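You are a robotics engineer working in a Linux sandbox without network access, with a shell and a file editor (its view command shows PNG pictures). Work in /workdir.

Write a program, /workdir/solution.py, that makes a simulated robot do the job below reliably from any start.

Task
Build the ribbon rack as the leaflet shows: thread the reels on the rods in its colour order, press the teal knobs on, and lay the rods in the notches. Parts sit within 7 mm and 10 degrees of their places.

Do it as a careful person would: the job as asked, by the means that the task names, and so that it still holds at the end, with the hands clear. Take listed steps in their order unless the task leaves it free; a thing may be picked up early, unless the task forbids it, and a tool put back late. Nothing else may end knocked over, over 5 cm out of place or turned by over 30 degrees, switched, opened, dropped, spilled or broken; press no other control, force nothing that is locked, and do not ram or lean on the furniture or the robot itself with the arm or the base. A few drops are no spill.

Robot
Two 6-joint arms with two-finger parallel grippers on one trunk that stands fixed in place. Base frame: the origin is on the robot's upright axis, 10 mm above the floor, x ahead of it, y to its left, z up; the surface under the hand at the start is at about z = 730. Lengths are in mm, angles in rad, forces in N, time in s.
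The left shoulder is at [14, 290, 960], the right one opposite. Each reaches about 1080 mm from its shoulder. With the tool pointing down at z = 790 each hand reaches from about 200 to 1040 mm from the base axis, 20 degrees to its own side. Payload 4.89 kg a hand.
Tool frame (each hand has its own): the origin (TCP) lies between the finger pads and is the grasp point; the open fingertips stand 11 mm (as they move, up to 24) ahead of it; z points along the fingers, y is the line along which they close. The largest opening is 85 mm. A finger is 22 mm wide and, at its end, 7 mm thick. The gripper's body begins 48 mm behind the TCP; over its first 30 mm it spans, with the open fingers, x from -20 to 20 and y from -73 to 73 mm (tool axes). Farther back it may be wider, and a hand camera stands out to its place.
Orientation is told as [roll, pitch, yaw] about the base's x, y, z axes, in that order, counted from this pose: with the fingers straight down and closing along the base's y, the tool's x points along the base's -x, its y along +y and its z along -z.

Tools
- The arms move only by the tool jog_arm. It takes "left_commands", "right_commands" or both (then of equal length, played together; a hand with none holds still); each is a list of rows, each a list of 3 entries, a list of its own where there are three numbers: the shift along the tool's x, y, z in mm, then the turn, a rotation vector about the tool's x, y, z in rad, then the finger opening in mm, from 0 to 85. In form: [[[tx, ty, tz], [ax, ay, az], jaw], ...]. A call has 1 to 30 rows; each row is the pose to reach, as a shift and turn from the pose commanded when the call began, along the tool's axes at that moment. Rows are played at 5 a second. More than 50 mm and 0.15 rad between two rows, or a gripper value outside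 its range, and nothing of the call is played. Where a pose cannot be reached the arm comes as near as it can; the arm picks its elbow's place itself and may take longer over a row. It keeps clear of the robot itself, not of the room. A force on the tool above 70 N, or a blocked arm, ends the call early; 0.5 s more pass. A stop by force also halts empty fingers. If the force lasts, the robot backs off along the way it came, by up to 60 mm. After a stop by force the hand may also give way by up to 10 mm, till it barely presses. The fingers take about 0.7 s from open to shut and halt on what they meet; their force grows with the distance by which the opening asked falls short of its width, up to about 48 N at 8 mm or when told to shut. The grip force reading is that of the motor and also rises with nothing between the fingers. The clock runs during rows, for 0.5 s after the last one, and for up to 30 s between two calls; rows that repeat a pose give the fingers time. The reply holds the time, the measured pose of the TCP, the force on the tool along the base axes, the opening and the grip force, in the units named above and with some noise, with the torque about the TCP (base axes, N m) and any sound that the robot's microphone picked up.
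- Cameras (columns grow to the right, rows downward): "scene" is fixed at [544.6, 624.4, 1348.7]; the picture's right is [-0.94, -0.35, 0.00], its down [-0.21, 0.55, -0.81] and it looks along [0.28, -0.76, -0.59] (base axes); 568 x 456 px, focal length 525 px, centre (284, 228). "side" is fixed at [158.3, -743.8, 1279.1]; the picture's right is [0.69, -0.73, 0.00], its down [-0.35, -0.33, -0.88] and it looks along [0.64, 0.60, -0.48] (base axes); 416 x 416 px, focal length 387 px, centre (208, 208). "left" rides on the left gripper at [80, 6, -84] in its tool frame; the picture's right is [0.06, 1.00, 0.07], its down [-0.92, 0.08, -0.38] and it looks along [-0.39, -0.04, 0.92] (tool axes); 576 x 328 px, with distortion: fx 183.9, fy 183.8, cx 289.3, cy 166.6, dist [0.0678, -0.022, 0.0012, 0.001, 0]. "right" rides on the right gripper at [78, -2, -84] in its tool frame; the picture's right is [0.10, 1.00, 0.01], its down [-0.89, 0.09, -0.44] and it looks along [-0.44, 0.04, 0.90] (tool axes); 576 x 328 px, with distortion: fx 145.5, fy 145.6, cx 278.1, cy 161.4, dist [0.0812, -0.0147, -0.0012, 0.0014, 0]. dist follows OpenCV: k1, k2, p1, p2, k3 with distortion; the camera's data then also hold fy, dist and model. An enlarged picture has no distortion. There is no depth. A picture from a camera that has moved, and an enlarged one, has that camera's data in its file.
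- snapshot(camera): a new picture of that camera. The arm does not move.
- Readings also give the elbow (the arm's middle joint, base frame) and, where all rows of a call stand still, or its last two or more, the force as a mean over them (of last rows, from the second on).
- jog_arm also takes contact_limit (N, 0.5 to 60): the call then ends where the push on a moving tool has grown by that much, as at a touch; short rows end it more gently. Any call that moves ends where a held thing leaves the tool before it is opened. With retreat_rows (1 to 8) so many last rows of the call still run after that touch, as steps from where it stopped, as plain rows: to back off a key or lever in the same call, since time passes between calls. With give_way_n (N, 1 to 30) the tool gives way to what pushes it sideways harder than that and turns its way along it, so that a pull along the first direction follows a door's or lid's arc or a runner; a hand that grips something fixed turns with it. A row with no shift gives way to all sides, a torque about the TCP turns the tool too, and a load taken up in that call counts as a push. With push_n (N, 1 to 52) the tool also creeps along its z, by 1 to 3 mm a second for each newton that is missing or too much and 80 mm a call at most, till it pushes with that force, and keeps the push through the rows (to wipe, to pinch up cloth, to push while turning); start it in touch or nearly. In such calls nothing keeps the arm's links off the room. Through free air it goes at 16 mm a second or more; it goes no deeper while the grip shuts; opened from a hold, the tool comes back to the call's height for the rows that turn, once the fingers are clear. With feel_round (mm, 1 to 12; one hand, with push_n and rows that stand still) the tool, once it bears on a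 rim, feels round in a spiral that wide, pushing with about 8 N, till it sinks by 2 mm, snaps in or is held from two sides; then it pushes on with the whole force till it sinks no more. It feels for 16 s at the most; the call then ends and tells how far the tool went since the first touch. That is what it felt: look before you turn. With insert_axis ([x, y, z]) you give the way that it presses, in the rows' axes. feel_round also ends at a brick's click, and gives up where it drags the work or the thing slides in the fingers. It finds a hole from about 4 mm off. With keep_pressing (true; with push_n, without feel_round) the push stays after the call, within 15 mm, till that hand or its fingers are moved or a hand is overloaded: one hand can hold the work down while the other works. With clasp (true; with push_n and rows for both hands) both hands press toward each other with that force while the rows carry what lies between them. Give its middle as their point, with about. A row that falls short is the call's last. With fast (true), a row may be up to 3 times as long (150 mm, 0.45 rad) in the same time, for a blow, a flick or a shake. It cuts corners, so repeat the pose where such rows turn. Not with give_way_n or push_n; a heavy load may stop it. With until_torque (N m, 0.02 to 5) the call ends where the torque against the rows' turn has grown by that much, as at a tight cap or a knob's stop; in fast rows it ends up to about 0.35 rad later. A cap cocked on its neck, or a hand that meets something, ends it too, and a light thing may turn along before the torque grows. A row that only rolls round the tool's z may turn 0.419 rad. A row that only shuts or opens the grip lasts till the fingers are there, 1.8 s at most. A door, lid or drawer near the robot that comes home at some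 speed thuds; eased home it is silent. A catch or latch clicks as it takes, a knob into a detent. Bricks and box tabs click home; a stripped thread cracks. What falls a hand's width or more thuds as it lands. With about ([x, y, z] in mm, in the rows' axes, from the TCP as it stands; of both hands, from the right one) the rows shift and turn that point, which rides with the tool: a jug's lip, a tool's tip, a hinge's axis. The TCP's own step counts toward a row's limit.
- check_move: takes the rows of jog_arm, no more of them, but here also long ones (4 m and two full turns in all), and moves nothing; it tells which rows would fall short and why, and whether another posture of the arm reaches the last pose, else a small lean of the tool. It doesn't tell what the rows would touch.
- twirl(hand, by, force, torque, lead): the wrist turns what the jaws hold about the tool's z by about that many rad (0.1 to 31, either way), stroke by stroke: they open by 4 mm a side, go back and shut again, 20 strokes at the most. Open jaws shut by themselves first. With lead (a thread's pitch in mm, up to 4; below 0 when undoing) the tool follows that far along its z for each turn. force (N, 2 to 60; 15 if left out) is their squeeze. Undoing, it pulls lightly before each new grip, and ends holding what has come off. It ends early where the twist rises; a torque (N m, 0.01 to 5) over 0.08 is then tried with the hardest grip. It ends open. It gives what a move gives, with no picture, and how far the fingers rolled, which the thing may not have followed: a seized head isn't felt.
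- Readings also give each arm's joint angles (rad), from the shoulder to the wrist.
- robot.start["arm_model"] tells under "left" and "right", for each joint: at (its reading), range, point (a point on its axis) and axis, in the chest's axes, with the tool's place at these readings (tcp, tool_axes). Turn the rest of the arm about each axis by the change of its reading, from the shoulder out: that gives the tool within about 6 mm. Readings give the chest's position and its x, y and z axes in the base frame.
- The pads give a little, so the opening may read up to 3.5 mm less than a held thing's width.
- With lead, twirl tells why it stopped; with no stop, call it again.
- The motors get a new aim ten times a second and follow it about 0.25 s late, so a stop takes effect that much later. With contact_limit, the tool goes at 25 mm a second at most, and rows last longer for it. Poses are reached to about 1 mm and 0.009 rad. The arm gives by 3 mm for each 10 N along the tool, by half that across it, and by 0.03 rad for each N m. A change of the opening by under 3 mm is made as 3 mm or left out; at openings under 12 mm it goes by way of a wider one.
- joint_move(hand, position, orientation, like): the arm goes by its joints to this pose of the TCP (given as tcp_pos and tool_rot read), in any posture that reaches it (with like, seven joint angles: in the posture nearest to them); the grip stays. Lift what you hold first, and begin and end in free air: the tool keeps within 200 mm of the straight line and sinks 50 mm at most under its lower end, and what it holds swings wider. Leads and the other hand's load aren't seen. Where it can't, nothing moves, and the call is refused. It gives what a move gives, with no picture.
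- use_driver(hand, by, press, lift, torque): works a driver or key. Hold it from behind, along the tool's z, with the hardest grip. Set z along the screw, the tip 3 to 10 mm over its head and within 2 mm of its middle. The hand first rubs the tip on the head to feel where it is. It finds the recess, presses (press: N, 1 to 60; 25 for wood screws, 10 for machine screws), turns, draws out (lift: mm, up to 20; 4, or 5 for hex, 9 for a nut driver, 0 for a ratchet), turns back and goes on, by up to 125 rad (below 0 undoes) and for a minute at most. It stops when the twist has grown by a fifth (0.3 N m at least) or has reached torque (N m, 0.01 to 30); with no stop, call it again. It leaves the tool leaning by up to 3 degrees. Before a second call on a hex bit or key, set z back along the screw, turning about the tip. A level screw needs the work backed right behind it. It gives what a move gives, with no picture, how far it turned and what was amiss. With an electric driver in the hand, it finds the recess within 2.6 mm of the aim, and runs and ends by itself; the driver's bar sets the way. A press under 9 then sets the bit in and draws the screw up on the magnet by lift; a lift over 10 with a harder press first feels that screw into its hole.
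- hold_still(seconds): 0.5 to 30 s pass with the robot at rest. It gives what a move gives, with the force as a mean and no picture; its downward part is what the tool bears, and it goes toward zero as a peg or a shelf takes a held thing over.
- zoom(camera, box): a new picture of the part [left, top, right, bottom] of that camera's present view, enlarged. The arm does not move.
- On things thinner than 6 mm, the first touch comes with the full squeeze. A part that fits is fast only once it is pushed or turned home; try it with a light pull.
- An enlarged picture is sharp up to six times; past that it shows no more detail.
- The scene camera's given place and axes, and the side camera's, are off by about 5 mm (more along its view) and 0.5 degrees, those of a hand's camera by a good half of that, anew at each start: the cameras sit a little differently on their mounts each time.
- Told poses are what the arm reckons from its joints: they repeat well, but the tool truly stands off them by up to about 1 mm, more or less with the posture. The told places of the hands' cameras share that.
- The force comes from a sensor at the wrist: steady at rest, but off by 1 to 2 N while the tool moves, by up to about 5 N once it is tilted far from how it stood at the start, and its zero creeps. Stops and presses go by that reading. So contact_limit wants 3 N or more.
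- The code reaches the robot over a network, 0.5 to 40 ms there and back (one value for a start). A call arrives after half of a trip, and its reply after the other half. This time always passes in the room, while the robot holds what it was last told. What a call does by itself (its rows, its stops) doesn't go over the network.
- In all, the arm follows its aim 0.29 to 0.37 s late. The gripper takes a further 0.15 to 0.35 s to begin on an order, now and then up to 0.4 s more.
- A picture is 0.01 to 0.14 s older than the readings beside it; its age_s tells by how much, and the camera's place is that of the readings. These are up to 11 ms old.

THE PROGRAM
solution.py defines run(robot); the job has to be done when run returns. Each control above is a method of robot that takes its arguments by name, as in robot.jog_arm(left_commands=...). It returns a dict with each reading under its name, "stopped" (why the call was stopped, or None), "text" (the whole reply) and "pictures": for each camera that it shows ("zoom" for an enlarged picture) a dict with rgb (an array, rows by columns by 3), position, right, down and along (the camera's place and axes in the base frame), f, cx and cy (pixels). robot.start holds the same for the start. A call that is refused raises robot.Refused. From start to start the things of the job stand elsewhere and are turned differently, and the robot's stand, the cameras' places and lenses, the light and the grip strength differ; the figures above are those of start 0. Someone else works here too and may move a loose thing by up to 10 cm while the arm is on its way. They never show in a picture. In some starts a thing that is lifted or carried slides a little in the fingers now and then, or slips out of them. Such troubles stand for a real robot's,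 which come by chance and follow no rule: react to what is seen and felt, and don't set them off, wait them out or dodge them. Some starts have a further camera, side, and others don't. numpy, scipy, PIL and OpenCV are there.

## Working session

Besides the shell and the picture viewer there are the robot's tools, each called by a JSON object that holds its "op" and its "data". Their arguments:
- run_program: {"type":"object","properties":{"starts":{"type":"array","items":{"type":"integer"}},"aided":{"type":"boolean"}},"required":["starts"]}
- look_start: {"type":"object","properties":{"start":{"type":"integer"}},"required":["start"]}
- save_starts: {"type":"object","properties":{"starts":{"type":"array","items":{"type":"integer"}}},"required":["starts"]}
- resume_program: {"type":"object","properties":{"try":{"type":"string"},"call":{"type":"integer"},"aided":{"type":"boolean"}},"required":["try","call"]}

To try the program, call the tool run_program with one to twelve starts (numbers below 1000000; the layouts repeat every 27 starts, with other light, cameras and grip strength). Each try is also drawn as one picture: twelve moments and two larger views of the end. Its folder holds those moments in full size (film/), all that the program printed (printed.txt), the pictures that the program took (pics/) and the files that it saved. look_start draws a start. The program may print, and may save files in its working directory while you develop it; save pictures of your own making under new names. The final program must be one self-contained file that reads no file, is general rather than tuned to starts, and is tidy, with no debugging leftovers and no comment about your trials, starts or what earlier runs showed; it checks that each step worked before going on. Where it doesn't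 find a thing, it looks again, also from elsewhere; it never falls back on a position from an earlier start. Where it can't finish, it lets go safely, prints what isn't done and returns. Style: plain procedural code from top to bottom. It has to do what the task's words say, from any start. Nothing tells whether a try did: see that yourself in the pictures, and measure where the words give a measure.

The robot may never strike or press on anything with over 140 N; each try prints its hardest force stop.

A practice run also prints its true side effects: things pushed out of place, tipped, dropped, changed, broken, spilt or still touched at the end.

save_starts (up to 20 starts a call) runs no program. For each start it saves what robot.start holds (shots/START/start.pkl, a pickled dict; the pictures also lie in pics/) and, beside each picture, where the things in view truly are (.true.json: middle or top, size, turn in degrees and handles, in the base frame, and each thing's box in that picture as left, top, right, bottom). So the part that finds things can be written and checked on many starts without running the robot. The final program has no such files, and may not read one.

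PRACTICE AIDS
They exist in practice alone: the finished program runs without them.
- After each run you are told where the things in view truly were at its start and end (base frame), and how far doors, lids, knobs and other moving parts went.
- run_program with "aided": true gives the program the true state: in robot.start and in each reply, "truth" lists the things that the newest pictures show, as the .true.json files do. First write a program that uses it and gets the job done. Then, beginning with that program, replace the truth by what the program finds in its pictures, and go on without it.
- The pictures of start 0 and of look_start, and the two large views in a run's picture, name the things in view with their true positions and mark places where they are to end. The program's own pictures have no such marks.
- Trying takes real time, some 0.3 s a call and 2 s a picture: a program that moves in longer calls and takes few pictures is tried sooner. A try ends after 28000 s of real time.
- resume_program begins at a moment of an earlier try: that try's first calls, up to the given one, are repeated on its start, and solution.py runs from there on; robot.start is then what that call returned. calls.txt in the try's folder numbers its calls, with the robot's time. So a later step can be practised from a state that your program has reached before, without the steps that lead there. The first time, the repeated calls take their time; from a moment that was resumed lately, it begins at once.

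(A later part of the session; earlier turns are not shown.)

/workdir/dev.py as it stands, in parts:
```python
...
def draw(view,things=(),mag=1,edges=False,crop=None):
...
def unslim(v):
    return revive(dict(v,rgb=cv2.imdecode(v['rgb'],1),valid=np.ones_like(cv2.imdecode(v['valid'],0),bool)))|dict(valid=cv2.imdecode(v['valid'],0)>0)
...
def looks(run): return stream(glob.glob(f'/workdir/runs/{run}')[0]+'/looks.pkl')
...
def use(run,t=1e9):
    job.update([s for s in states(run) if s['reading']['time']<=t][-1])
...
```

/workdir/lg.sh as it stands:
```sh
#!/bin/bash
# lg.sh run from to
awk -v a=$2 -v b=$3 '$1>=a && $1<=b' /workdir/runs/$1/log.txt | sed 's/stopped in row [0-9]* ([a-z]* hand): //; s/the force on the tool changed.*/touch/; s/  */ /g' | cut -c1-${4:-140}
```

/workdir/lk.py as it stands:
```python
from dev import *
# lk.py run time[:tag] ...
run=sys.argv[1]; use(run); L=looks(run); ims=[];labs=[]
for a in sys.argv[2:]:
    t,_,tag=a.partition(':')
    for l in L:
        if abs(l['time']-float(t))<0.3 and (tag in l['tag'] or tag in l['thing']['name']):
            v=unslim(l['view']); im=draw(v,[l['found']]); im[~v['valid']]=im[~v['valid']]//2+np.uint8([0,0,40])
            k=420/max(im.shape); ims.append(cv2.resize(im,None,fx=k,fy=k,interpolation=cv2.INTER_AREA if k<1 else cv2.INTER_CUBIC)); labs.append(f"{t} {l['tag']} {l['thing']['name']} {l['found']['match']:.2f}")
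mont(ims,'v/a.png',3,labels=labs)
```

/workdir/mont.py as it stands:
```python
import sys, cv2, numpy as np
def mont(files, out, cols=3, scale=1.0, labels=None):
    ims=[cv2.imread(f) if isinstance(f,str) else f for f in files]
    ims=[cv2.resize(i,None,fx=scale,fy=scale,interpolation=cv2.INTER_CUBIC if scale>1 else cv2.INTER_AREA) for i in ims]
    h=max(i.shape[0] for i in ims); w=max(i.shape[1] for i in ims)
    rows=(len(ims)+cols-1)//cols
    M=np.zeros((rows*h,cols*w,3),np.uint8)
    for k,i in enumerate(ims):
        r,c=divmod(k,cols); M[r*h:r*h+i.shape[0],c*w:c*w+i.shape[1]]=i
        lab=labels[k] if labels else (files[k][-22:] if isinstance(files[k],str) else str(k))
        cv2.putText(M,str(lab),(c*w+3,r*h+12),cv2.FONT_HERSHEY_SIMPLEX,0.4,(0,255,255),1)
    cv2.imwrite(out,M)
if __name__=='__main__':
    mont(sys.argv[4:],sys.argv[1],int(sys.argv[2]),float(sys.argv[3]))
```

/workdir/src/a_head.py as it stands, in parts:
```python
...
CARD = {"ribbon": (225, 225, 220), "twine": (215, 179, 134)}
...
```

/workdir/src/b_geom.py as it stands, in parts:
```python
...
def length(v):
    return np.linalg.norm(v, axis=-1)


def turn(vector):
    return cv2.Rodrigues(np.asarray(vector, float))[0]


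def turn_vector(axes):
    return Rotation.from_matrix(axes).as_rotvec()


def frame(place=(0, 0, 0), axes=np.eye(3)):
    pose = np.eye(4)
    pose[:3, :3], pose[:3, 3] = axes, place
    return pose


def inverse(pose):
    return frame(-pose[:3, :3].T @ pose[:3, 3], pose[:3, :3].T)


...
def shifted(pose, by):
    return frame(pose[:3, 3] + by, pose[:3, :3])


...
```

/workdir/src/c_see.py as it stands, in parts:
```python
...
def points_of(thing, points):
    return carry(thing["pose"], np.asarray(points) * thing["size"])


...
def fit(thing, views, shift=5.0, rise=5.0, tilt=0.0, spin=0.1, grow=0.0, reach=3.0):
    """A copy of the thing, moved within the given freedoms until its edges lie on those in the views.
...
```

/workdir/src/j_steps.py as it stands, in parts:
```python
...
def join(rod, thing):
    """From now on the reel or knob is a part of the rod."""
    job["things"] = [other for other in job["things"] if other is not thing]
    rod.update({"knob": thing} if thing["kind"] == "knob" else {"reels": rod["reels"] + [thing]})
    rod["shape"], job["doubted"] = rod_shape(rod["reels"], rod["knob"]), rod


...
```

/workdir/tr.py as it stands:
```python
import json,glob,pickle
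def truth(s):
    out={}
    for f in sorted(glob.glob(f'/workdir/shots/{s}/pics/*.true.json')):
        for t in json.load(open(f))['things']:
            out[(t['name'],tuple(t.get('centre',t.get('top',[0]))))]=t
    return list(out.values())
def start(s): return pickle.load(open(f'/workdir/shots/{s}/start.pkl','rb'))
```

{"op": "run_program", "data": {"starts": [6,8,12,15,16,18,19,20,21,22,23,14], "aided": true}}

```text
start 6: the program ran to its end; ended at 780 s after 560 calls; force stops 0; side effects: none; picture: runs/013_start6/film.png
truly, at the start (base frame, mm): ribbon rack base middle [768.0, -36.0, 753.0], turned -85.0 degrees; rack side middle [902.0, 188.0, 803.0], turned 75.0 degrees; reel rod middle [665.0, 74.0, 817.0], turned -96.0 degrees; pink twine reel middle [747.0, 327.0, 761.0], turned -27.0 degrees; yellow twine reel middle [871.0, -435.0, 761.0], turned -6.0 degrees; green twine reel middle [887.0, 79.0, 761.0], turned -66.0 degrees; blue twine reel middle [745.0, -336.0, 761.0], turned -3.0 degrees; purple twine reel middle [638.0, 206.0, 761.0], turned 143.0 degrees; red twine reel middle [949.0, -352.0, 758.0], turned 59.0 degrees; rack side middle [893.0, -327.0, 803.0], turned 94.0 degrees; reel rod middle [846.0, -506.0, 817.0], turned 2.0 degrees; blue ribbon reel middle [607.0, -323.0, 759.0], turned 101.0 degrees; red ribbon reel middle [832.0, -269.0, 761.0], turned -68.0 degrees; yellow ribbon reel middle [843.0, 259.0, 761.0], turned 44.0 degrees; purple ribbon reel middle [736.0, 238.0, 761.0], turned -13.0 degrees; pink ribbon reel middle [758.0, 142.0, 761.0], turned -173.0 degrees
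truly, at the end (base frame, mm): ribbon rack base middle [768.0, -37.0, 753.0], turned -85.0 degrees; rack side middle [763.0, 27.0, 799.0], turned 5.0 degrees; reel rod middle [680.0, 152.0, 825.0], turned -96.0 degrees; pink twine reel middle [630.0, -174.0, 780.0], turned -54.0 degrees; yellow twine reel middle [630.0, -174.0, 797.0], turned 34.0 degrees; green twine reel middle [631.0, -175.0, 815.0], turned -73.0 degrees; blue twine reel middle [631.0, -174.0, 832.0], turned 9.0 degrees; purple twine reel middle [630.0, -174.0, 850.0], turned 140.0 degrees; red twine reel middle [630.0, -175.0, 867.0], turned 64.0 degrees; rack side middle [773.0, -100.0, 799.0], turned 5.0 degrees; reel rod middle [631.0, -175.0, 817.0], turned 32.0 degrees; blue ribbon reel middle [680.0, 152.0, 788.0], turned 99.0 degrees; red ribbon reel middle [681.0, 152.0, 805.0], turned -46.0 degrees; yellow ribbon reel middle [680.0, 152.0, 823.0], turned 2.0 degrees; purple ribbon reel middle [680.0, 151.0, 840.0], turned -31.0 degrees; pink ribbon reel middle [680.0, 152.0, 858.0], turned -145.0 degrees
Trouble: the green ribbon reel is not where it was expected
Trouble: the blue twine reel is not where it was expected
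Trouble: the second knob did not go over the rod's tip
Trouble: the second knob did not go over the rod's tip
Trouble: the second knob did not go over the rod's tip
Trouble: the second knob did not go over the rod's tip
Trouble: the second knob did not go over the rod's tip
Not done: press a knob onto the twine rod; lay the ribbon rod into its notches; lay the twine rod into its notches

start 8: the program ran to its end; ended at 417 s after 285 calls; force stops 0; side effects: none; picture: runs/013_start8/film.png
truly, at the start (base frame, mm): ribbon rack base middle [712.0, 107.0, 739.0], turned -91.0 degrees; rack side middle [795.0, 394.0, 790.0], turned 88.0 degrees; reel rod middle [658.0, 392.0, 811.0], turned -22.0 degrees; pink twine reel middle [770.0, -65.0, 747.0], turned -35.0 degrees; yellow twine reel middle [615.0, -16.0, 739.0], turned -2.0 degrees; green twine reel middle [756.0, 332.0, 747.0], turned 43.0 degrees; blue twine reel middle [530.0, 481.0, 747.0], turned 4.0 degrees; purple twine reel middle [541.0, 263.0, 739.0], turned -27.0 degrees; red twine reel middle [700.0, -13.0, 743.0], turned -67.0 degrees; rack side middle [832.0, -113.0, 790.0], turned 108.0 degrees; reel rod middle [875.0, -188.0, 811.0], turned 34.0 degrees; blue ribbon reel middle [700.0, -150.0, 747.0], turned 159.0 degrees; red ribbon reel middle [637.0, 320.0, 747.0], turned -125.0 degrees; yellow ribbon reel middle [761.0, -252.0, 747.0], turned 50.0 degrees; purple ribbon reel middle [524.0, 334.0, 747.0], turned 48.0 degrees; pink ribbon reel middle [674.0, 469.0, 747.0], turned -178.0 degrees
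truly, at the end (base frame, mm): ribbon rack base middle [718.0, 100.0, 739.0], turned -93.0 degrees; rack side middle [722.0, 164.0, 785.0], turned -3.0 degrees; reel rod middle [608.0, -111.0, 811.0], turned -67.0 degrees; pink twine reel middle [771.0, -65.0, 747.0], turned -35.0 degrees; yellow twine reel middle [615.0, -16.0, 739.0], turned -2.0 degrees; green twine reel middle [756.0, 332.0, 747.0], turned 43.0 degrees; blue twine reel middle [530.0, 481.0, 747.0], turned 4.0 degrees; purple twine reel middle [541.0, 263.0, 739.0], turned -27.0 degrees; red twine reel middle [700.0, -13.0, 743.0], turned -67.0 degrees; rack side middle [704.0, -81.0, 791.0], turned 0.0 degrees; reel rod middle [559.0, 121.0, 804.0], turned 65.0 degrees; blue ribbon reel middle [700.0, -150.0, 747.0], turned 159.0 degrees; red ribbon reel middle [637.0, 320.0, 747.0], turned -125.0 degrees; yellow ribbon reel middle [761.0, -252.0, 747.0], turned 50.0 degrees; purple ribbon reel middle [525.0, 333.0, 747.0], turned 48.0 degrees; pink ribbon reel middle [675.0, 469.0, 747.0], turned -178.0 degrees
Trouble: the side did not go into its slot
Trouble: the side did not go into its slot
Trouble: the side did not go into its slot
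Trouble: the side did not go into its slot
Trouble: the side did not go into its slot
Not done: put side 2 into its slot; find the remaining parts; thread ribbon reel 1; thread ribbon reel 2; thread ribbon reel 3; thread ribbon reel 4; thread ribbon reel 5; thread ribbon reel 6; thread twine reel 1; thread twine reel 2; thread twine reel 3; thread twine reel 4; thread twine reel 5; thread twine reel 6; press a knob onto the ribbon rod; press a knob onto the twine rod; lay the ribbon rod into its notches; lay the twine rod into its notches

start 12: the program ran to its end; ended at 821 s after 643 calls; force stops 0; side effects: none; picture: runs/013_start12/film.png
truly, at the start (base frame, mm): ribbon rack base middle [673.0, 97.0, 752.0], turned -141.0 degrees; rack side middle [794.0, 414.0, 800.0], turned 111.0 degrees; reel rod middle [592.0, 336.0, 821.0], turned 99.0 degrees; pink twine reel middle [549.0, 219.0, 752.0], turned -124.0 degrees; yellow twine reel middle [784.0, -223.0, 759.0], turned -77.0 degrees; green twine reel middle [525.0, 448.0, 756.0], turned -162.0 degrees; blue twine reel middle [671.0, -63.0, 759.0], turned 47.0 degrees; purple twine reel middle [737.0, 512.0, 759.0], turned -149.0 degrees; red twine reel middle [574.0, -250.0, 759.0], turned -89.0 degrees; rack side middle [844.0, -172.0, 800.0], turned 85.0 degrees; reel rod middle [876.0, -113.0, 821.0], turned 76.0 degrees; blue ribbon reel middle [730.0, -274.0, 759.0], turned 43.0 degrees; red ribbon reel middle [633.0, 256.0, 759.0], turned -125.0 degrees; yellow ribbon reel middle [713.0, 276.0, 759.0], turned -139.0 degrees; purple ribbon reel middle [869.0, 368.0, 757.0], turned 158.0 degrees; pink ribbon reel middle [626.0, -124.0, 759.0], turned 70.0 degrees
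truly, at the end (base frame, mm): ribbon rack base middle [673.0, 97.0, 752.0], turned -141.0 degrees; rack side middle [721.0, 136.0, 796.0], turned -51.0 degrees; reel rod middle [701.0, 76.0, 830.0], turned 129.0 degrees; pink twine reel middle [687.0, 151.0, 796.0], turned -51.0 degrees; yellow twine reel middle [674.0, 141.0, 796.0], turned -51.0 degrees; green twine reel middle [660.0, 130.0, 796.0], turned 129.0 degrees; blue twine reel middle [647.0, 119.0, 796.0], turned -51.0 degrees; purple twine reel middle [634.0, 108.0, 796.0], turned 129.0 degrees; red twine reel middle [620.0, 97.0, 796.0], turned -51.0 degrees; rack side middle [626.0, 59.0, 796.0], turned -51.0 degrees; reel rod middle [659.0, 129.0, 797.0], turned 129.0 degrees; blue ribbon reel middle [729.0, 99.0, 829.0], turned -51.0 degrees; red ribbon reel middle [716.0, 88.0, 829.0], turned 129.0 degrees; yellow ribbon reel middle [700.0, 75.0, 829.0], turned 129.0 degrees; purple ribbon reel middle [687.0, 65.0, 829.0], turned 129.0 degrees; pink ribbon reel middle [674.0, 54.0, 829.0], turned -51.0 degrees
Trouble: the blue ribbon reel is not where it was expected
Trouble: the red ribbon reel is not where it was expected
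Trouble: the pink twine reel is not where it was expected
Trouble: the purple twine reel slipped out of the fingers
Trouble: the second knob is not where it was expected
The ribbon rack is built.

start 15: the program ran to its end; ended at 1032 s after 1093 calls; force stops 0; side effects: rr twine purple on the floor; rr twine red on the floor; rr knob1 on the floor; rr twine yellow was dropped, not set down; picture: runs/013_start15/film.png
truly, at the start (base frame, mm): ribbon rack base middle [759.0, -74.0, 749.0], turned -174.0 degrees; rack side middle [809.0, 218.0, 800.0], turned 92.0 degrees; reel rod middle [636.0, 439.0, 750.0], turned -168.0 degrees; pink twine reel middle [803.0, 91.0, 755.0], turned 66.0 degrees; yellow twine reel middle [630.0, -260.0, 757.0], turned -89.0 degrees; green twine reel middle [565.0, 324.0, 757.0], turned -92.0 degrees; blue twine reel middle [831.0, -196.0, 757.0], turned -68.0 degrees; purple twine reel middle [850.0, 252.0, 757.0], turned -119.0 degrees; red twine reel middle [770.0, -264.0, 757.0], turned -67.0 degrees; rack side middle [855.0, -312.0, 800.0], turned -82.0 degrees; reel rod middle [674.0, -403.0, 821.0], turned -31.0 degrees; blue ribbon reel middle [710.0, 332.0, 757.0], turned -90.0 degrees; red ribbon reel middle [613.0, -389.0, 757.0], turned 107.0 degrees; yellow ribbon reel middle [784.0, -460.0, 754.0], turned 90.0 degrees; purple ribbon reel middle [541.0, 204.0, 757.0], turned -162.0 degrees; pink ribbon reel middle [591.0, -198.0, 749.0], turned 127.0 degrees
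truly, at the end (base frame, mm): 
Trouble: the twine rod is nowhere to be seen
Trouble: the twine rod is nowhere to be seen
Trouble: the twine rod is nowhere to be seen
Trouble: stopped in row 3 (right hand): the held thing left the tool; the commanded pose is now the measured one
Trouble: the twine rod is not where it was expected
Trouble: the twine rod is nowhere to be seen
Trouble: the twine rod is nowhere to be seen
Trouble: the twine rod is nowhere to be seen
Not done: lay the twine rod into its notches

start 16: the program ran to its end; ended at 455 s after 653 calls; force stops 0; side effects: none; picture: runs/013_start16/film.png
truly, at the start (base frame, mm): ribbon rack base middle [622.0, -6.0, 748.0], turned 83.0 degrees; rack side middle [734.0, 236.0, 797.0], turned 78.0 degrees; reel rod middle [669.0, 289.0, 818.0], turned 102.0 degrees; pink twine reel middle [499.0, 229.0, 755.0], turned 38.0 degrees; yellow twine reel middle [679.0, -304.0, 755.0], turned 49.0 degrees; green twine reel middle [660.0, 177.0, 755.0], turned 67.0 degrees; blue twine reel middle [764.0, -149.0, 748.0], turned 164.0 degrees; purple twine reel middle [748.0, 135.0, 755.0], turned 30.0 degrees; red twine reel middle [538.0, -260.0, 755.0], turned 120.0 degrees; rack side middle [732.0, -284.0, 797.0], turned 78.0 degrees; reel rod middle [781.0, -234.0, 818.0], turned 75.0 degrees; blue ribbon reel middle [476.0, -343.0, 755.0], turned 68.0 degrees; red ribbon reel middle [573.0, 170.0, 755.0], turned 153.0 degrees; yellow ribbon reel middle [489.0, 356.0, 755.0], turned -85.0 degrees; purple ribbon reel middle [543.0, -329.0, 755.0], turned -121.0 degrees; pink ribbon reel middle [619.0, 331.0, 755.0], turned -74.0 degrees
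truly, at the end (base frame, mm): ribbon rack base middle [622.0, -7.0, 748.0], turned 83.0 degrees; rack side middle [631.0, 55.0, 793.0], turned 173.0 degrees; reel rod middle [577.0, 255.0, 818.0], turned 102.0 degrees; pink twine reel middle [499.0, 229.0, 755.0], turned 38.0 degrees; yellow twine reel middle [679.0, -304.0, 755.0], turned 49.0 degrees; green twine reel middle [660.0, 177.0, 755.0], turned 67.0 degrees; blue twine reel middle [764.0, -149.0, 748.0], turned 164.0 degrees; purple twine reel middle [748.0, 135.0, 755.0], turned 30.0 degrees; red twine reel middle [538.0, -260.0, 755.0], turned 120.0 degrees; rack side middle [614.0, -69.0, 793.0], turned 173.0 degrees; reel rod middle [608.0, -200.0, 818.0], turned 89.0 degrees; blue ribbon reel middle [608.0, -201.0, 782.0], turned 96.0 degrees; red ribbon reel middle [608.0, -200.0, 799.0], turned 144.0 degrees; yellow ribbon reel middle [489.0, 356.0, 755.0], turned -85.0 degrees; purple ribbon reel middle [543.0, -329.0, 755.0], turned -121.0 degrees; pink ribbon reel middle [619.0, 331.0, 755.0], turned -74.0 degrees
Trouble: the yellow ribbon reel is nowhere to be seen
Trouble: the yellow ribbon reel is nowhere to be seen
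Trouble: the yellow ribbon reel is nowhere to be seen
Trouble: the yellow ribbon reel is nowhere to be seen
Trouble: the yellow ribbon reel is nowhere to be seen
Not done: thread ribbon reel 3; thread ribbon reel 4; thread ribbon reel 5; thread ribbon reel 6; thread twine reel 1; thread twine reel 2; thread twine reel 3; thread twine reel 4; thread twine reel 5; thread twine reel 6; press a knob onto the ribbon rod; press a knob onto the twine rod; lay the ribbon rod into its notches; lay the twine rod into its notches

start 18: the program ran to its end; ended at 735 s after 495 calls; force stops 0; side effects: none; picture: runs/013_start18/film.png
truly, at the start (base frame, mm): ribbon rack base middle [770.0, 43.0, 754.0], turned -171.0 degrees; rack side middle [793.0, 303.0, 803.0], turned 87.0 degrees; reel rod middle [822.0, 249.0, 823.0], turned -33.0 degrees; pink twine reel middle [765.0, -266.0, 762.0], turned -96.0 degrees; yellow twine reel middle [523.0, -380.0, 754.0], turned -49.0 degrees; green twine reel middle [547.0, 420.0, 762.0], turned -172.0 degrees; blue twine reel middle [761.0, -324.0, 762.0], turned 60.0 degrees; purple twine reel middle [549.0, 211.0, 762.0], turned -73.0 degrees; red twine reel middle [706.0, 253.0, 762.0], turned 45.0 degrees; rack side middle [816.0, -219.0, 803.0], turned 90.0 degrees; reel rod middle [659.0, -120.0, 823.0], turned 129.0 degrees; blue ribbon reel middle [633.0, 299.0, 762.0], turned -74.0 degrees; red ribbon reel middle [590.0, -237.0, 762.0], turned 0.0 degrees; yellow ribbon reel middle [549.0, 354.0, 762.0], turned -160.0 degrees; purple ribbon reel middle [667.0, -283.0, 762.0], turned -113.0 degrees; pink ribbon reel middle [634.0, 384.0, 762.0], turned -159.0 degrees
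truly, at the end (base frame, mm): ribbon rack base middle [769.0, 44.0, 754.0], turned -171.0 degrees; rack side middle [830.0, 54.0, 798.0], turned -81.0 degrees; reel rod middle [783.0, 12.0, 832.0], turned -81.0 degrees; pink twine reel middle [807.0, 83.0, 799.0], turned -81.0 degrees; yellow twine reel middle [791.0, 81.0, 799.0], turned 99.0 degrees; green twine reel middle [771.0, 78.0, 799.0], turned -81.0 degrees; blue twine reel middle [754.0, 75.0, 799.0], turned 99.0 degrees; purple twine reel middle [738.0, 72.0, 799.0], turned -81.0 degrees; red twine reel middle [721.0, 69.0, 799.0], turned 99.0 degrees; rack side middle [709.0, 34.0, 798.0], turned -81.0 degrees; reel rod middle [772.0, 78.0, 800.0], turned -81.0 degrees; blue ribbon reel middle [818.0, 18.0, 831.0], turned -81.0 degrees; red ribbon reel middle [801.0, 15.0, 831.0], turned -81.0 degrees; yellow ribbon reel middle [782.0, 12.0, 831.0], turned 99.0 degrees; purple ribbon reel middle [765.0, 9.0, 831.0], turned -81.0 degrees; pink ribbon reel middle [748.0, 7.0, 831.0], turned 99.0 degrees
Trouble: the blue ribbon reel is not where it was expected
Trouble: the pink ribbon reel is not where it was expected
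The ribbon rack is built.

start 19: the program ran to its end; ended at 673 s after 448 calls; force stops 0; side effects: none; picture: runs/013_start19/film.png
truly, at the start (base frame, mm): ribbon rack base middle [722.0, -33.0, 743.0], turned 106.0 degrees; rack side middle [800.0, 294.0, 793.0], turned 106.0 degrees; reel rod middle [560.0, 267.0, 815.0], turned 37.0 degrees; pink twine reel middle [585.0, -333.0, 751.0], turned 165.0 degrees; yellow twine reel middle [667.0, -211.0, 751.0], turned -60.0 degrees; green twine reel middle [707.0, 365.0, 751.0], turned -17.0 degrees; blue twine reel middle [711.0, -401.0, 751.0], turned -87.0 degrees; purple twine reel middle [529.0, 168.0, 747.0], turned 72.0 degrees; red twine reel middle [620.0, 196.0, 751.0], turned -65.0 degrees; rack side middle [854.0, -278.0, 793.0], turned 97.0 degrees; reel rod middle [638.0, -321.0, 815.0], turned -113.0 degrees; blue ribbon reel middle [613.0, 348.0, 751.0], turned -55.0 degrees; red ribbon reel middle [714.0, -270.0, 751.0], turned 27.0 degrees; yellow ribbon reel middle [801.0, -352.0, 751.0], turned -9.0 degrees; purple ribbon reel middle [614.0, 135.0, 751.0], turned -39.0 degrees; pink ribbon reel middle [575.0, -228.0, 751.0], turned -9.0 degrees
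truly, at the end (base frame, mm): ribbon rack base middle [724.0, -32.0, 743.0], turned 106.0 degrees; rack side middle [707.0, 30.0, 789.0], turned -164.0 degrees; reel rod middle [760.0, -29.0, 790.0], turned 17.0 degrees; pink twine reel middle [770.0, -64.0, 789.0], turned -164.0 degrees; yellow twine reel middle [765.0, -47.0, 789.0], turned -164.0 degrees; green twine reel middle [759.0, -28.0, 789.0], turned -164.0 degrees; blue twine reel middle [754.0, -11.0, 789.0], turned -164.0 degrees; purple twine reel middle [749.0, 6.0, 789.0], turned 16.0 degrees; red twine reel middle [744.0, 23.0, 789.0], turned -164.0 degrees; rack side middle [742.0, -92.0, 789.0], turned -164.0 degrees; reel rod middle [694.0, -49.0, 824.0], turned 16.0 degrees; blue ribbon reel middle [704.0, -84.0, 823.0], turned -164.0 degrees; red ribbon reel middle [699.0, -67.0, 823.0], turned -164.0 degrees; yellow ribbon reel middle [694.0, -47.0, 823.0], turned -164.0 degrees; purple ribbon reel middle [689.0, -30.0, 823.0], turned -164.0 degrees; pink ribbon reel middle [683.0, -13.0, 823.0], turned -164.0 degrees
The ribbon rack is built.

start 20: the program ran to its end; ended at 760 s after 556 calls; force stops 0; side effects: none; picture: runs/013_start20/film.png
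truly, at the start (base frame, mm): ribbon rack base middle [658.0, -72.0, 747.0], turned 141.0 degrees; rack side middle [838.0, 184.0, 796.0], turned 86.0 degrees; reel rod middle [700.0, 131.0, 818.0], turned 118.0 degrees; pink twine reel middle [649.0, 261.0, 754.0], turned -134.0 degrees; yellow twine reel middle [578.0, -468.0, 747.0], turned -72.0 degrees; green twine reel middle [722.0, 274.0, 754.0], turned 62.0 degrees; blue twine reel middle [651.0, -333.0, 754.0], turned 160.0 degrees; purple twine reel middle [573.0, 74.0, 752.0], turned 133.0 degrees; red twine reel middle [758.0, -271.0, 754.0], turned -53.0 degrees; rack side middle [817.0, -352.0, 796.0], turned 82.0 degrees; reel rod middle [676.0, -476.0, 810.0], turned 110.0 degrees; blue ribbon reel middle [588.0, -312.0, 754.0], turned -147.0 degrees; red ribbon reel middle [801.0, 335.0, 747.0], turned -52.0 degrees; yellow ribbon reel middle [611.0, 185.0, 754.0], turned 143.0 degrees; purple ribbon reel middle [747.0, 79.0, 754.0], turned -72.0 degrees; pink ribbon reel middle [535.0, -241.0, 751.0], turned 179.0 degrees
truly, at the end (base frame, mm): ribbon rack base middle [658.0, -72.0, 747.0], turned 141.0 degrees; rack side middle [609.0, -32.0, 792.0], turned -129.0 degrees; reel rod middle [646.0, -105.0, 827.0], turned 51.0 degrees; pink twine reel middle [716.0, -74.0, 793.0], turned 51.0 degrees; yellow twine reel middle [702.0, -63.0, 793.0], turned -129.0 degrees; green twine reel middle [686.0, -50.0, 793.0], turned 51.0 degrees; blue twine reel middle [672.0, -39.0, 793.0], turned 51.0 degrees; purple twine reel middle [658.0, -28.0, 793.0], turned 51.0 degrees; red twine reel middle [645.0, -17.0, 793.0], turned -129.0 degrees; rack side middle [707.0, -111.0, 792.0], turned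 -129.0 degrees; reel rod middle [687.0, -51.0, 794.0], turned 51.0 degrees; blue ribbon reel middle [674.0, -128.0, 826.0], turned -129.0 degrees; red ribbon reel middle [660.0, -117.0, 826.0], turned -129.0 degrees; yellow ribbon reel middle [644.0, -104.0, 826.0], turned 51.0 degrees; purple ribbon reel middle [631.0, -93.0, 826.0], turned -129.0 degrees; pink ribbon reel middle [617.0, -82.0, 826.0], turned 51.0 degrees
Trouble: the blue ribbon reel is not where it was expected
Trouble: the twine rod is not where it was expected
The ribbon rack is built.

start 21: the program ran to its end; ended at 687 s after 459 calls; force stops 0; side effects: none; picture: runs/013_start21/film.png
truly, at the start (base frame, mm): ribbon rack base middle [586.0, 25.0, 749.0], turned -31.0 degrees; rack side middle [730.0, 299.0, 797.0], turned 78.0 degrees; reel rod middle [477.0, 248.0, 818.0], turned 82.0 degrees; pink twine reel middle [567.0, -196.0, 756.0], turned 23.0 degrees; yellow twine reel middle [604.0, -278.0, 756.0], turned 133.0 degrees; green twine reel middle [482.0, 447.0, 755.0], turned 166.0 degrees; blue twine reel middle [680.0, -267.0, 756.0], turned -25.0 degrees; purple twine reel middle [704.0, 178.0, 754.0], turned 25.0 degrees; red twine reel middle [571.0, 303.0, 756.0], turned -104.0 degrees; rack side middle [727.0, -229.0, 797.0], turned 92.0 degrees; reel rod middle [729.0, -123.0, 818.0], turned -106.0 degrees; blue ribbon reel middle [648.0, -167.0, 756.0], turned 168.0 degrees; red ribbon reel middle [617.0, 217.0, 756.0], turned -100.0 degrees; yellow ribbon reel middle [469.0, -257.0, 756.0], turned 26.0 degrees; purple ribbon reel middle [697.0, 405.0, 756.0], turned -66.0 degrees; pink ribbon reel middle [684.0, -326.0, 756.0],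 turned 79.0 degrees
truly, at the end (base frame, mm): ribbon rack base middle [586.0, 24.0, 749.0], turned -31.0 degrees; rack side middle [534.0, 56.0, 793.0], turned 59.0 degrees; reel rod middle [597.0, 57.0, 827.0], turned -121.0 degrees; pink twine reel middle [532.0, 17.0, 794.0], turned -121.0 degrees; yellow twine reel middle [546.0, 9.0, 794.0], turned 59.0 degrees; green twine reel middle [563.0, -1.0, 794.0], turned 59.0 degrees; blue twine reel middle [578.0, -10.0, 794.0], turned -121.0 degrees; purple twine reel middle [592.0, -19.0, 794.0], turned -121.0 degrees; red twine reel middle [607.0, -27.0, 794.0], turned 59.0 degrees; rack side middle [639.0, -7.0, 793.0], turned 59.0 degrees; reel rod middle [562.0, -1.0, 795.0], turned 59.0 degrees; blue ribbon reel middle [566.0, 75.0, 826.0], turned -121.0 degrees; red ribbon reel middle [580.0, 66.0, 826.0], turned 59.0 degrees; yellow ribbon reel middle [597.0, 56.0, 826.0], turned -121.0 degrees; purple ribbon reel middle [612.0, 47.0, 826.0], turned 59.0 degrees; pink ribbon reel middle [627.0, 39.0, 826.0], turned 60.0 degrees
The ribbon rack is built.

start 22: the program ran to its end; ended at 167 s after 166 calls; force stops 0; side effects: none; picture: runs/013_start22/film.png
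truly, at the start (base frame, mm): ribbon rack base middle [778.0, -38.0, 750.0], turned -11.0 degrees; rack side middle [824.0, 267.0, 799.0], turned 112.0 degrees; reel rod middle [742.0, 355.0, 820.0], turned -62.0 degrees; pink twine reel middle [546.0, 269.0, 758.0], turned 104.0 degrees; yellow twine reel middle [779.0, -185.0, 750.0], turned 162.0 degrees; green twine reel middle [699.0, 222.0, 758.0], turned -100.0 degrees; blue twine reel middle [768.0, -292.0, 758.0], turned -167.0 degrees; purple twine reel middle [584.0, 83.0, 750.0], turned -40.0 degrees; red twine reel middle [810.0, -424.0, 758.0], turned 67.0 degrees; rack side middle [883.0, -311.0, 799.0], turned 98.0 degrees; reel rod middle [832.0, -377.0, 820.0], turned -70.0 degrees; blue ribbon reel middle [622.0, 271.0, 758.0], turned 94.0 degrees; red ribbon reel middle [705.0, 281.0, 758.0], turned -21.0 degrees; yellow ribbon reel middle [657.0, -208.0, 755.0], turned 75.0 degrees; purple ribbon reel middle [659.0, -310.0, 758.0], turned -168.0 degrees; pink ribbon reel middle [657.0, -397.0, 758.0], turned -122.0 degrees
truly, at the end (base frame, mm): ribbon rack base middle [778.0, -38.0, 750.0], turned -11.0 degrees; rack side middle [716.0, -27.0, 795.0], turned 79.0 degrees; reel rod middle [599.0, -15.0, 813.0], turned -93.0 degrees; pink twine reel middle [546.0, 269.0, 758.0], turned 104.0 degrees; yellow twine reel middle [779.0, -185.0, 750.0], turned 162.0 degrees; green twine reel middle [699.0, 222.0, 758.0], turned -100.0 degrees; blue twine reel middle [768.0, -292.0, 758.0], turned -167.0 degrees; purple twine reel middle [584.0, 83.0, 750.0], turned -40.0 degrees; red twine reel middle [810.0, -424.0, 758.0], turned 67.0 degrees; rack side middle [883.0, -311.0, 799.0],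 turned 98.0 degrees; reel rod middle [616.0, 169.0, 820.0], turned -41.0 degrees; blue ribbon reel middle [622.0, 271.0, 758.0], turned 94.0 degrees; red ribbon reel middle [705.0, 281.0, 758.0], turned -21.0 degrees; yellow ribbon reel middle [657.0, -208.0, 755.0], turned 75.0 degrees; purple ribbon reel middle [659.0, -310.0, 758.0], turned -168.0 degrees; pink ribbon reel middle [657.0, -397.0, 758.0], turned -122.0 degrees
Trouble: the arm finds no free way
Trouble: the arm finds no free way
Trouble: the arm finds no free way
Trouble: the arm finds no free way
Trouble: the arm finds no free way
Trouble: the arm finds no free way
Trouble: the arm finds no free way
Trouble: the arm finds no free way
Trouble: the arm finds no free way
Trouble: the arm finds no free way
Not done: put side 2 into its slot; find the remaining parts; thread ribbon reel 1; thread ribbon reel 2; thread ribbon reel 3; thread ribbon reel 4; thread ribbon reel 5; thread ribbon reel 6; thread twine reel 1; thread twine reel 2; thread twine reel 3; thread twine reel 4; thread twine reel 5; thread twine reel 6; press a knob onto the ribbon rod; press a knob onto the twine rod; lay the ribbon rod into its notches; lay the twine rod into its notches

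start 23: the program ran to its end; ended at 706 s after 537 calls; force stops 0; side effects: none; picture: runs/013_start23/film.png
truly, at the start (base frame, mm): ribbon rack base middle [712.0, 124.0, 745.0], turned -174.0 degrees; rack side middle [789.0, 403.0, 796.0], turned 95.0 degrees; reel rod middle [777.0, 503.0, 818.0], turned 105.0 degrees; pink twine reel middle [619.0, -146.0, 753.0], turned 51.0 degrees; yellow twine reel middle [579.0, 304.0, 753.0], turned 79.0 degrees; green twine reel middle [756.0, -228.0, 753.0], turned 105.0 degrees; blue twine reel middle [532.0, -116.0, 753.0], turned 18.0 degrees; purple twine reel middle [663.0, 245.0, 745.0], turned -18.0 degrees; red twine reel middle [679.0, 486.0, 753.0], turned -134.0 degrees; rack side middle [809.0, -150.0, 796.0], turned -84.0 degrees; reel rod middle [713.0, 49.0, 758.0], turned -140.0 degrees; blue ribbon reel middle [657.0, -262.0, 753.0], turned 24.0 degrees; red ribbon reel middle [624.0, 377.0, 753.0], turned 151.0 degrees; yellow ribbon reel middle [795.0, -11.0, 749.0], turned 136.0 degrees; purple ribbon reel middle [509.0, 397.0, 753.0], turned 98.0 degrees; pink ribbon reel middle [733.0, -107.0, 753.0], turned 158.0 degrees
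truly, at the end (base frame, mm): ribbon rack base middle [712.0, 124.0, 745.0], turned -174.0 degrees; rack side middle [647.0, 118.0, 792.0], turned -84.0 degrees; reel rod middle [725.0, 89.0, 828.0], turned 95.0 degrees; pink twine reel middle [755.0, 164.0, 792.0], turned 95.0 degrees; yellow twine reel middle [738.0, 162.0, 792.0], turned 95.0 degrees; green twine reel middle [716.0, 160.0, 792.0], turned 95.0 degrees; blue twine reel middle [698.0, 159.0, 792.0], turned -85.0 degrees; purple twine reel middle [680.0, 157.0, 792.0], turned 95.0 degrees; red twine reel middle [662.0, 155.0, 792.0], turned -85.0 degrees; rack side middle [777.0, 131.0, 792.0], turned -84.0 degrees; reel rod middle [718.0, 160.0, 793.0], turned 95.0 degrees; blue ribbon reel middle [762.0, 93.0, 827.0], turned 95.0 degrees; red ribbon reel middle [745.0, 91.0, 827.0], turned 95.0 degrees; yellow ribbon reel middle [723.0, 89.0, 827.0], turned -85.0 degrees; purple ribbon reel middle [705.0, 87.0, 827.0], turned 95.0 degrees; pink ribbon reel middle [687.0, 85.0, 827.0], turned -85.0 degrees
The ribbon rack is built.

start 14: the program ran to its end; ended at 719 s after 486 calls; force stops 0; side effects: none; picture: runs/013_start14/film.png
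truly, at the start (base frame, mm): ribbon rack base middle [777.0, 79.0, 744.0], turned 118.0 degrees; rack side middle [813.0, 358.0, 795.0], turned 89.0 degrees; reel rod middle [767.0, 384.0, 817.0], turned 71.0 degrees; pink twine reel middle [658.0, 221.0, 748.0], turned 92.0 degrees; yellow twine reel middle [609.0, -71.0, 749.0], turned -127.0 degrees; green twine reel middle [525.0, 467.0, 750.0], turned -122.0 degrees; blue twine reel middle [575.0, 315.0, 752.0], turned -2.0 degrees; purple twine reel middle [660.0, -116.0, 752.0], turned -107.0 degrees; red twine reel middle [869.0, -83.0, 752.0], turned -16.0 degrees; rack side middle [843.0, -155.0, 795.0], turned 104.0 degrees; reel rod middle [782.0, -75.0, 817.0], turned 44.0 degrees; blue ribbon reel middle [602.0, -346.0, 750.0], turned 178.0 degrees; red ribbon reel middle [732.0, 269.0, 752.0], turned -161.0 degrees; yellow ribbon reel middle [797.0, -322.0, 744.0], turned -13.0 degrees; purple ribbon reel middle [615.0, -165.0, 752.0], turned -160.0 degrees; pink ribbon reel middle [687.0, 323.0, 752.0], turned 160.0 degrees
truly, at the end (base frame, mm): ribbon rack base middle [778.0, 80.0, 744.0], turned 118.0 degrees; rack side middle [747.0, 137.0, 791.0], turned -152.0 degrees; reel rod middle [750.0, 55.0, 827.0], turned 28.0 degrees; pink twine reel middle [830.0, 56.0, 792.0], turned -152.0 degrees; yellow twine reel middle [821.0, 72.0, 792.0], turned 28.0 degrees; green twine reel middle [812.0, 90.0, 792.0], turned -152.0 degrees; blue twine reel middle [803.0, 106.0, 792.0], turned 28.0 degrees; purple twine reel middle [795.0, 122.0, 792.0], turned 28.0 degrees; red twine reel middle [786.0, 138.0, 792.0], turned 28.0 degrees; rack side middle [808.0, 23.0, 791.0], turned -152.0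 degrees; reel rod middle [812.0, 89.0, 793.0], turned -152.0 degrees; blue ribbon reel middle [768.0, 22.0, 826.0], turned -152.0 degrees; red ribbon reel middle [760.0, 38.0, 826.0], turned -152.0 degrees; yellow ribbon reel middle [749.0, 57.0, 826.0], turned 28.0 degrees; purple ribbon reel middle [741.0, 73.0, 826.0], turned -152.0 degrees; pink ribbon reel middle [733.0, 88.0, 826.0], turned -152.0 degrees
Trouble: the red ribbon reel is not where it was expected
The ribbon rack is built.
```

```bash
cd /workdir; t=$(grep -m1 "did not go" runs/013_start6/log.txt | awk '{print int($1)}'); ./lg.sh 013_start6 $((t-12)) $((t+55)) 100 | grep -v "STEP\|TROUBLE\|stock"; echo; t=$(grep -m1 "did not go" runs/013_start8/log.txt | awk '{print int($1)}'); ./lg.sh 013_start8 $((t-35)) $((t+100)) 130 | grep -v "STEP\|TROUBLE\|stock"
```

```text
 657.7 place second knob 0.77 [0.9 0.16 0. ]
 661.1 width 30.8 31.21 [-0. -0.75 0.26]
 665.3 slipped? 0.63 0.69
 665.3 load second knob 0.63 [-0.65 -0.72 0.56] [ 0.34 0.49 -0. ]
 665.3 place twine rod 0.92 [-0.74 -0.12 -0.04]
 665.3 core 0.4 [ 0.56 -0.21 0.01]
 669.4 stop touch
 669.4 on [-0.13 0.77 6.28] [-0.4, 0.2, 1.1]
 689.8 slipped? 0.67 0.78
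 689.8 load second knob 0.78 [-0.56 0.01 0.44] [-1.31 -1.84 0.01]
 689.8 place twine rod 0.9 [-1.5 -0.61 -0.03]
 689.8 core 0.38 [ 0.61 -0.26 0.01]
 693.8 stop touch
 693.8 on [ 0.44 -0.14 5.73] [-0.8, 0.1, 1.5]
 714.1 load second knob 0.78 [-0.01 0.19 -0.08] [-0.22 -0.07 -0. ]
 714.1 place twine rod 0.9 [-0.85 -1.13 -0.03]
 714.1 core 0.4 [ 0.59 -0.15 0.01]
 717.8 stop touch
 717.8 on [0.62 0.07 6.28] [-0.2, -0.3, 1.2]

 169.9 aside? 0.59 0.51
 169.9 place second side 0.59 [ 0.01 -0.22 -0.03]
 173.3 width 7.5 7.81 [ 0.35 -0.21 -0.76]
 180.2 load second side 0.75 [ 0.23 -0.08 0.26] [ 0.09 -0.52 -0.1 ]
 180.2 place base 0.86 [ 0.3 -0.15 -0.06]
 186.9 stop touch
 186.9 in [ 0.28 -0.25 5.27] [-0.1, 0.1, 0.7]
 204.1 felt [0.29 2.58 4.37] [-2.9, -0.9, 6.2]
 234.4 load second side 0.72 [ 0.03 -0.01 0.2 ] [-0.29 -0.23 0.24]
 234.4 place base 0.78 [ 0.52 -0.3 -0.04]
 242.2 stop touch
 242.2 in [-0.73 0.46 4.75] [-0.1, 0.1, 0.8]
 259.4 felt [ 0.65 -2.25 4.13] [2.6, 0.9, 7.4]
 289.7 load second side 0.75 [-0.2 -0.17 0.22] [-0.2 -0.07 0.09]
 289.7 place base 0.86 [ 0.04 -0.53 -0.11]
 297.7 stop touch
 297.7 in [-0.06 0.41 3.85] [0.2, 0.0, -0.2]
```

```bash
cd /workdir && python lk.py 013_start6 689.8 && cp v/a.png v/a1.png; python lk.py 013_start8 180.2 289.7:base && python -c "
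import cv2,numpy as np
a=cv2.imread('v/a1.png');b=cv2.imread('v/a.png');w=max(a.shape[1],b.shape[1])
p=lambda x:np.pad(x,((0,0),(0,w-x.shape[1]),(0,0)))
cv2.imwrite('v/a.png',np.vstack([p(a),p(b)]))"; grep -h "   in \[\|felt" runs/01[23]_*/log.txt | sed 's/  */ /g' | awk -F'[][]' '{split($2,a," "); printf "%s%s ", ($1~/felt/?"F":""), a[3]}'; echo;  grep -h -B3 "   on \[" runs/01[23]_*/log.txt | grep -A3 "core" | grep core | awk '{print $3}' | sort -n | head -30 | paste -sd' '
```

```text
-0.88 -0.42 -0.56 -0.12 -0.9 -0.62 0.08 -0.73 -1.12 13.94 F-0.57 -1.62 -0.62 -0.63 0.15 -0.24 -0.06 -0.32 -0.12 0.06 -0.71 -0.77 -1.35 -1.42 -0.29 -0.45 -0.05 -0.17 -0.5 0.19 -0.45 -0.68 -0.45 -0.79 13.44 F-1.02 -0.78 -0.48 -0.36 -0.79 -0.24 -0.47 -0.82 -0.84 -0.3 -0.62 -0.03 5.27 F4.37 4.75 F4.13 3.85 F3.35 3.22 F3.33 16.09 F3.09 
0.19 0.24 0.36 0.38 0.4 0.4 0.42 0.44 0.44 0.44 0.46 0.46 0.48 0.5 0.5 0.52 0.52 0.52 0.54 0.54 0.54 0.54 0.56 0.57 0.58 0.58 0.58 0.58 0.59 0.6
```

View /workdir/v/a.png

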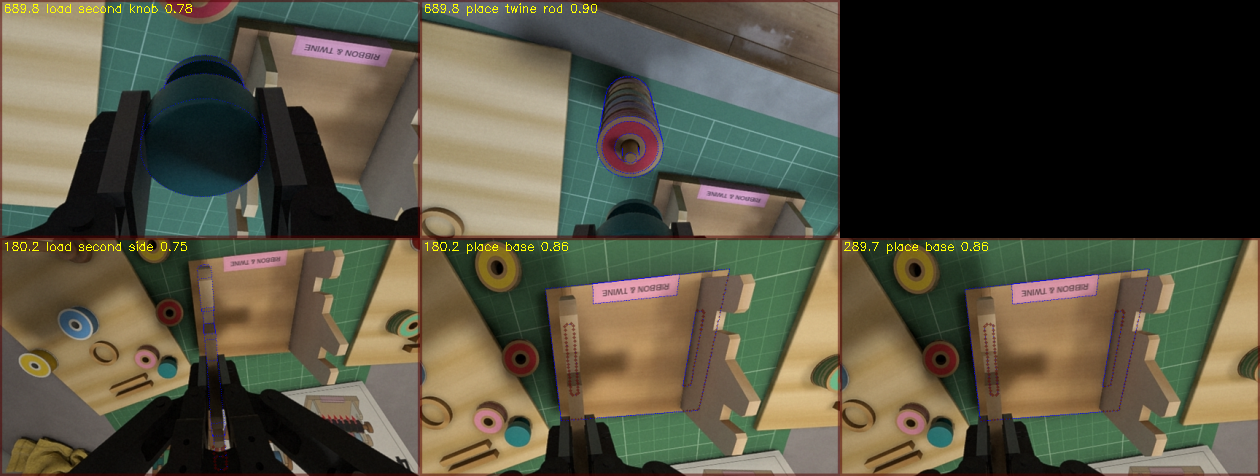

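```bash
cd /workdir && grep "take second side\|take first side" runs/01[23]_start8/log.txt | cut -c1-130; cat > t23.py <<'E'
from dev import *
use('013_start8'); ims=[]
for l in looks('013_start8'):
    if l['tag']=='load' and l['thing']['kind']=='side':
        v=unslim(l['view']); th=l['thing']; T=l['tool']; H=inverse(T)@th['pose']
        R=[fit(dict(th,pose=T@frame((x,0,z),turn(a*Y))@H),[v],shift=2,rise=2,tilt=.05) for x in (-4,0,4) for z in (-3,0,3) for a in (-.1,-.05,0,.05,.1)]
        R.sort(key=lambda r:-r['match']); b=R[0]; D=inverse(T)@b['pose']@inverse(H)
        print(l['time'],l['found']['match'],b['match'],D[:3,3],np.degrees(turn_vector(D[:3,:3])),H[:3,3])
        if len(ims)<4:
            p=points_of(th,(0,-40*np.sign(H[0,1])*-1,60))
            ims+=[draw(v,[l['found']],2,crop=(p,400)),draw(v,[b],2,crop=(p,400))]
mont([i[:,80:320] for i in ims],'v/a.png',4)
E
python t23.py; grep -n "18[0-9]\.[0-9]" runs/013_start8/calls.txt | cut -c1-100; grep -n " 66[5-9]\.[0-9]" runs/013_start6/calls.txt | cut -c1-100
```

```text
runs/012_start8/log.txt: 124.8 take first side left 0.53 [795.54 394.4  752.4 ] 0.57 0.0
runs/012_start8/log.txt: 153.8 take second side right 0.78 [ 832.6  -114.26  752.62] 0.18 0.0
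runs/013_start8/log.txt: 125.1 take first side left 0.53 [795.38 394.3  752.71] 0.61 0.0
runs/013_start8/log.txt: 157.8 take second side right 0.78 [ 832.85 -114.23  752.25] 0.14 0.0
146.3 0.8709677419354839 0.8709677419354839 [-0.97 -0.37  0.4 ] [-0.23  0.11 -0.1 ] [ 5.86  0.   63.46]
180.2 0.746031746031746 0.8214285714285714 [-0.83 -0.2   5.61] [-0.09  0.22  0.05] [ 5.86  0.   63.46]
234.4 0.7222222222222222 0.8613138686131386 [-1.28 -0.12  4.82] [-0.16  0.27  0.07] [ 6.09  0.   63.72]
289.7 0.746031746031746 0.8676470588235294 [-1.57 -0.34  4.72] [-0.09  0.3   0.09] [ 6.12  0.   63.92]
345.2 0.7777777777777778 0.8818897637795275 [-1.41 -0.36  3.9 ] [-0.24 -1.67  0.07] [ 5.92 -0.   64.14]
397.5 0.703125 0.8439716312056738 [-1.06 -0.37  3.53] [-0.07 -1.77  0.06] [ 5.69 -0.   64.39]
407.3 0.7619047619047619 0.8357142857142857 [-1.38 -0.2   3.49] [-0.11 -1.68 -0.06] [ 5.56  0.   64.59]
164:164 180.2 s jog_arm
165:165 180.2 s zoom
166:166 180.2 s zoom
167:167 181.7 s jog_arm
168:168 182.7 s jog_arm
169:169 183.7 s jog_arm
170:170 186.9 s jog_arm
460:460 665.3 s jog_arm
461:461 665.3 s zoom
462:462 665.7 s zoom
463:463 667.2 s jog_arm
464:464 669.4 s jog_arm
```

View /workdir/v/a.png

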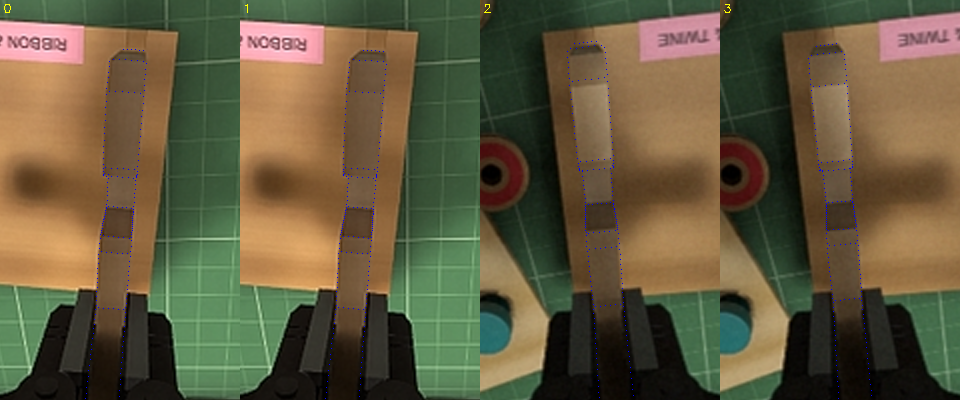

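```bash
cd /workdir; cat > t24.py <<'E'
from dev import *
from multiprocessing import Pool
def f(run):
    use(run); out=[]
    for l in looks(run):
        if l['tag']=='load':
            v=unslim(l['view']); th=l['thing']
            R=[fit(dict(th,pose=shifted(th['pose'],-s*Z)),[v],shift=1,rise=1,tilt=.1 if th['kind'] in CARD else .02,spin=.02) for s in (0,3,6,9,12)]
            b=max(R[1:],key=lambda r:r['match']); d=(b['pose']-th['pose'])[:3,3]; d0=(R[0]['pose']-th['pose'])[:3,3]
            if (b['match']>R[0]['match']+.02 and length(d-d0)>1.5) or length(d0)>2.5: out.append(f"{l['time']:.0f}{th['kind']}{'L' if th.get('reels') else ''} {R[0]['match']:.2f}({d0[2]:.1f})>{b['match']:.2f}({d[2]:.1f})")
    return run[2:]+' '+'; '.join(out)
if __name__=='__main__':
    for r in Pool(4).map(f,[d[5:] for d in sorted(glob.glob('runs/01[23]_*'))]):
        if '(' in r: print(r)
E
OMP_NUM_THREADS=1 python t24.py; cat > solution.py <<'E'
import numpy as np
def run(robot):
    r=robot.start; h='left' if r['left_tcp_pos'][2]<r['right_tcp_pos'][2] else 'right'; p0=np.array(r[h+'_tcp_pos'])
    def go(rows,tag,**k):
        r=robot.jog_arm(**{h+'_commands':[[list(map(float,x)),[0,0,0],0] for x in rows]},**k)
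        if tag: print(tag,(np.array(r[h+'_tcp_pos'])-p0).round(1),r[h+'_wrist_force'],'STOP' if r['stopped'] else '','snap' in r['text'])
        return r
    go([(0,0,0)]*3,'still')
    for f in (5,8,12,18,25): go([(0,0,0)]*4,f'push{f}',push_n=f)
E
```

```text
2_start1 620knob 0.59(-0.6)>0.66(-1.8)
2_start11 673rodL 0.82(-1.0)>0.84(-3.0)
2_start12 262rod 0.37(0.0)>0.46(-5.9)
2_start13 667rodL 0.68(-0.6)>0.74(-3.1); 669rodL 0.82(-0.2)>0.84(-2.8)
2_start17 114side 0.79(-0.4)>0.83(-2.1); 644rodL 0.69(-1.6)>0.75(-3.3); 646rodL 0.84(0.8)>0.89(-3.1); 680rodL 0.85(-0.4)>0.87(-2.8)
2_start2 122rod 0.69(-0.1)>0.73(-2.4)
2_start4 659rodL 0.73(-0.4)>0.76(-2.8); 661rodL 0.80(-0.8)>0.83(-3.2); 697rodL 0.75(-0.5)>0.77(-2.6)
2_start5 309rod 0.76(-0.3)>0.80(-2.7)
2_start6 116rod 0.54(0.0)>0.61(-2.8)
2_start9 175rod 0.64(-0.5)>0.66(-1.7); 200rod 0.74(-0.4)>0.78(-2.8); 720rodL 0.80(0.2)>0.86(-3.3)
3_start12 769rodL 0.61(-0.5)>0.73(-2.7)
3_start15 897rodL 0.24(-0.0)>0.31(-6.1)
3_start16 116rod 0.69(-0.4)>0.71(-2.8)
3_start18 114rod 0.66(-0.1)>0.69(-2.5)
3_start19 620rodL 0.67(-1.0)>0.76(-3.7); 623rodL 0.79(-0.4)>0.81(-3.3)
3_start20 716rodL 0.80(-0.6)>0.83(-3.0)
3_start21 628rodL 0.68(-1.1)>0.76(-3.4)
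3_start22 120rod 0.45(0.3)>0.49(-5.9)
3_start23 583knob 0.53(-0.9)>0.75(-2.5); 658rodL 0.82(0.0)>0.91(-3.6); 690rodL 0.67(0.1)>0.71(-2.4); 693rodL 0.83(-0.1)>0.86(-3.0)
3_start8 117rod 0.64(-0.4)>0.67(-2.8); 180side 0.75(-0.3)>0.81(-5.9); 234side 0.72(-0.2)>0.85(-5.3); 290side 0.75(-0.2)>0.87(-5.2); 345side 0.78(-0.2)>0.86(-5.1); 398side 0.70(-0.2)>0.80(-3.4); 407side 0.76(-0.2)>0.79(-3.4)
```

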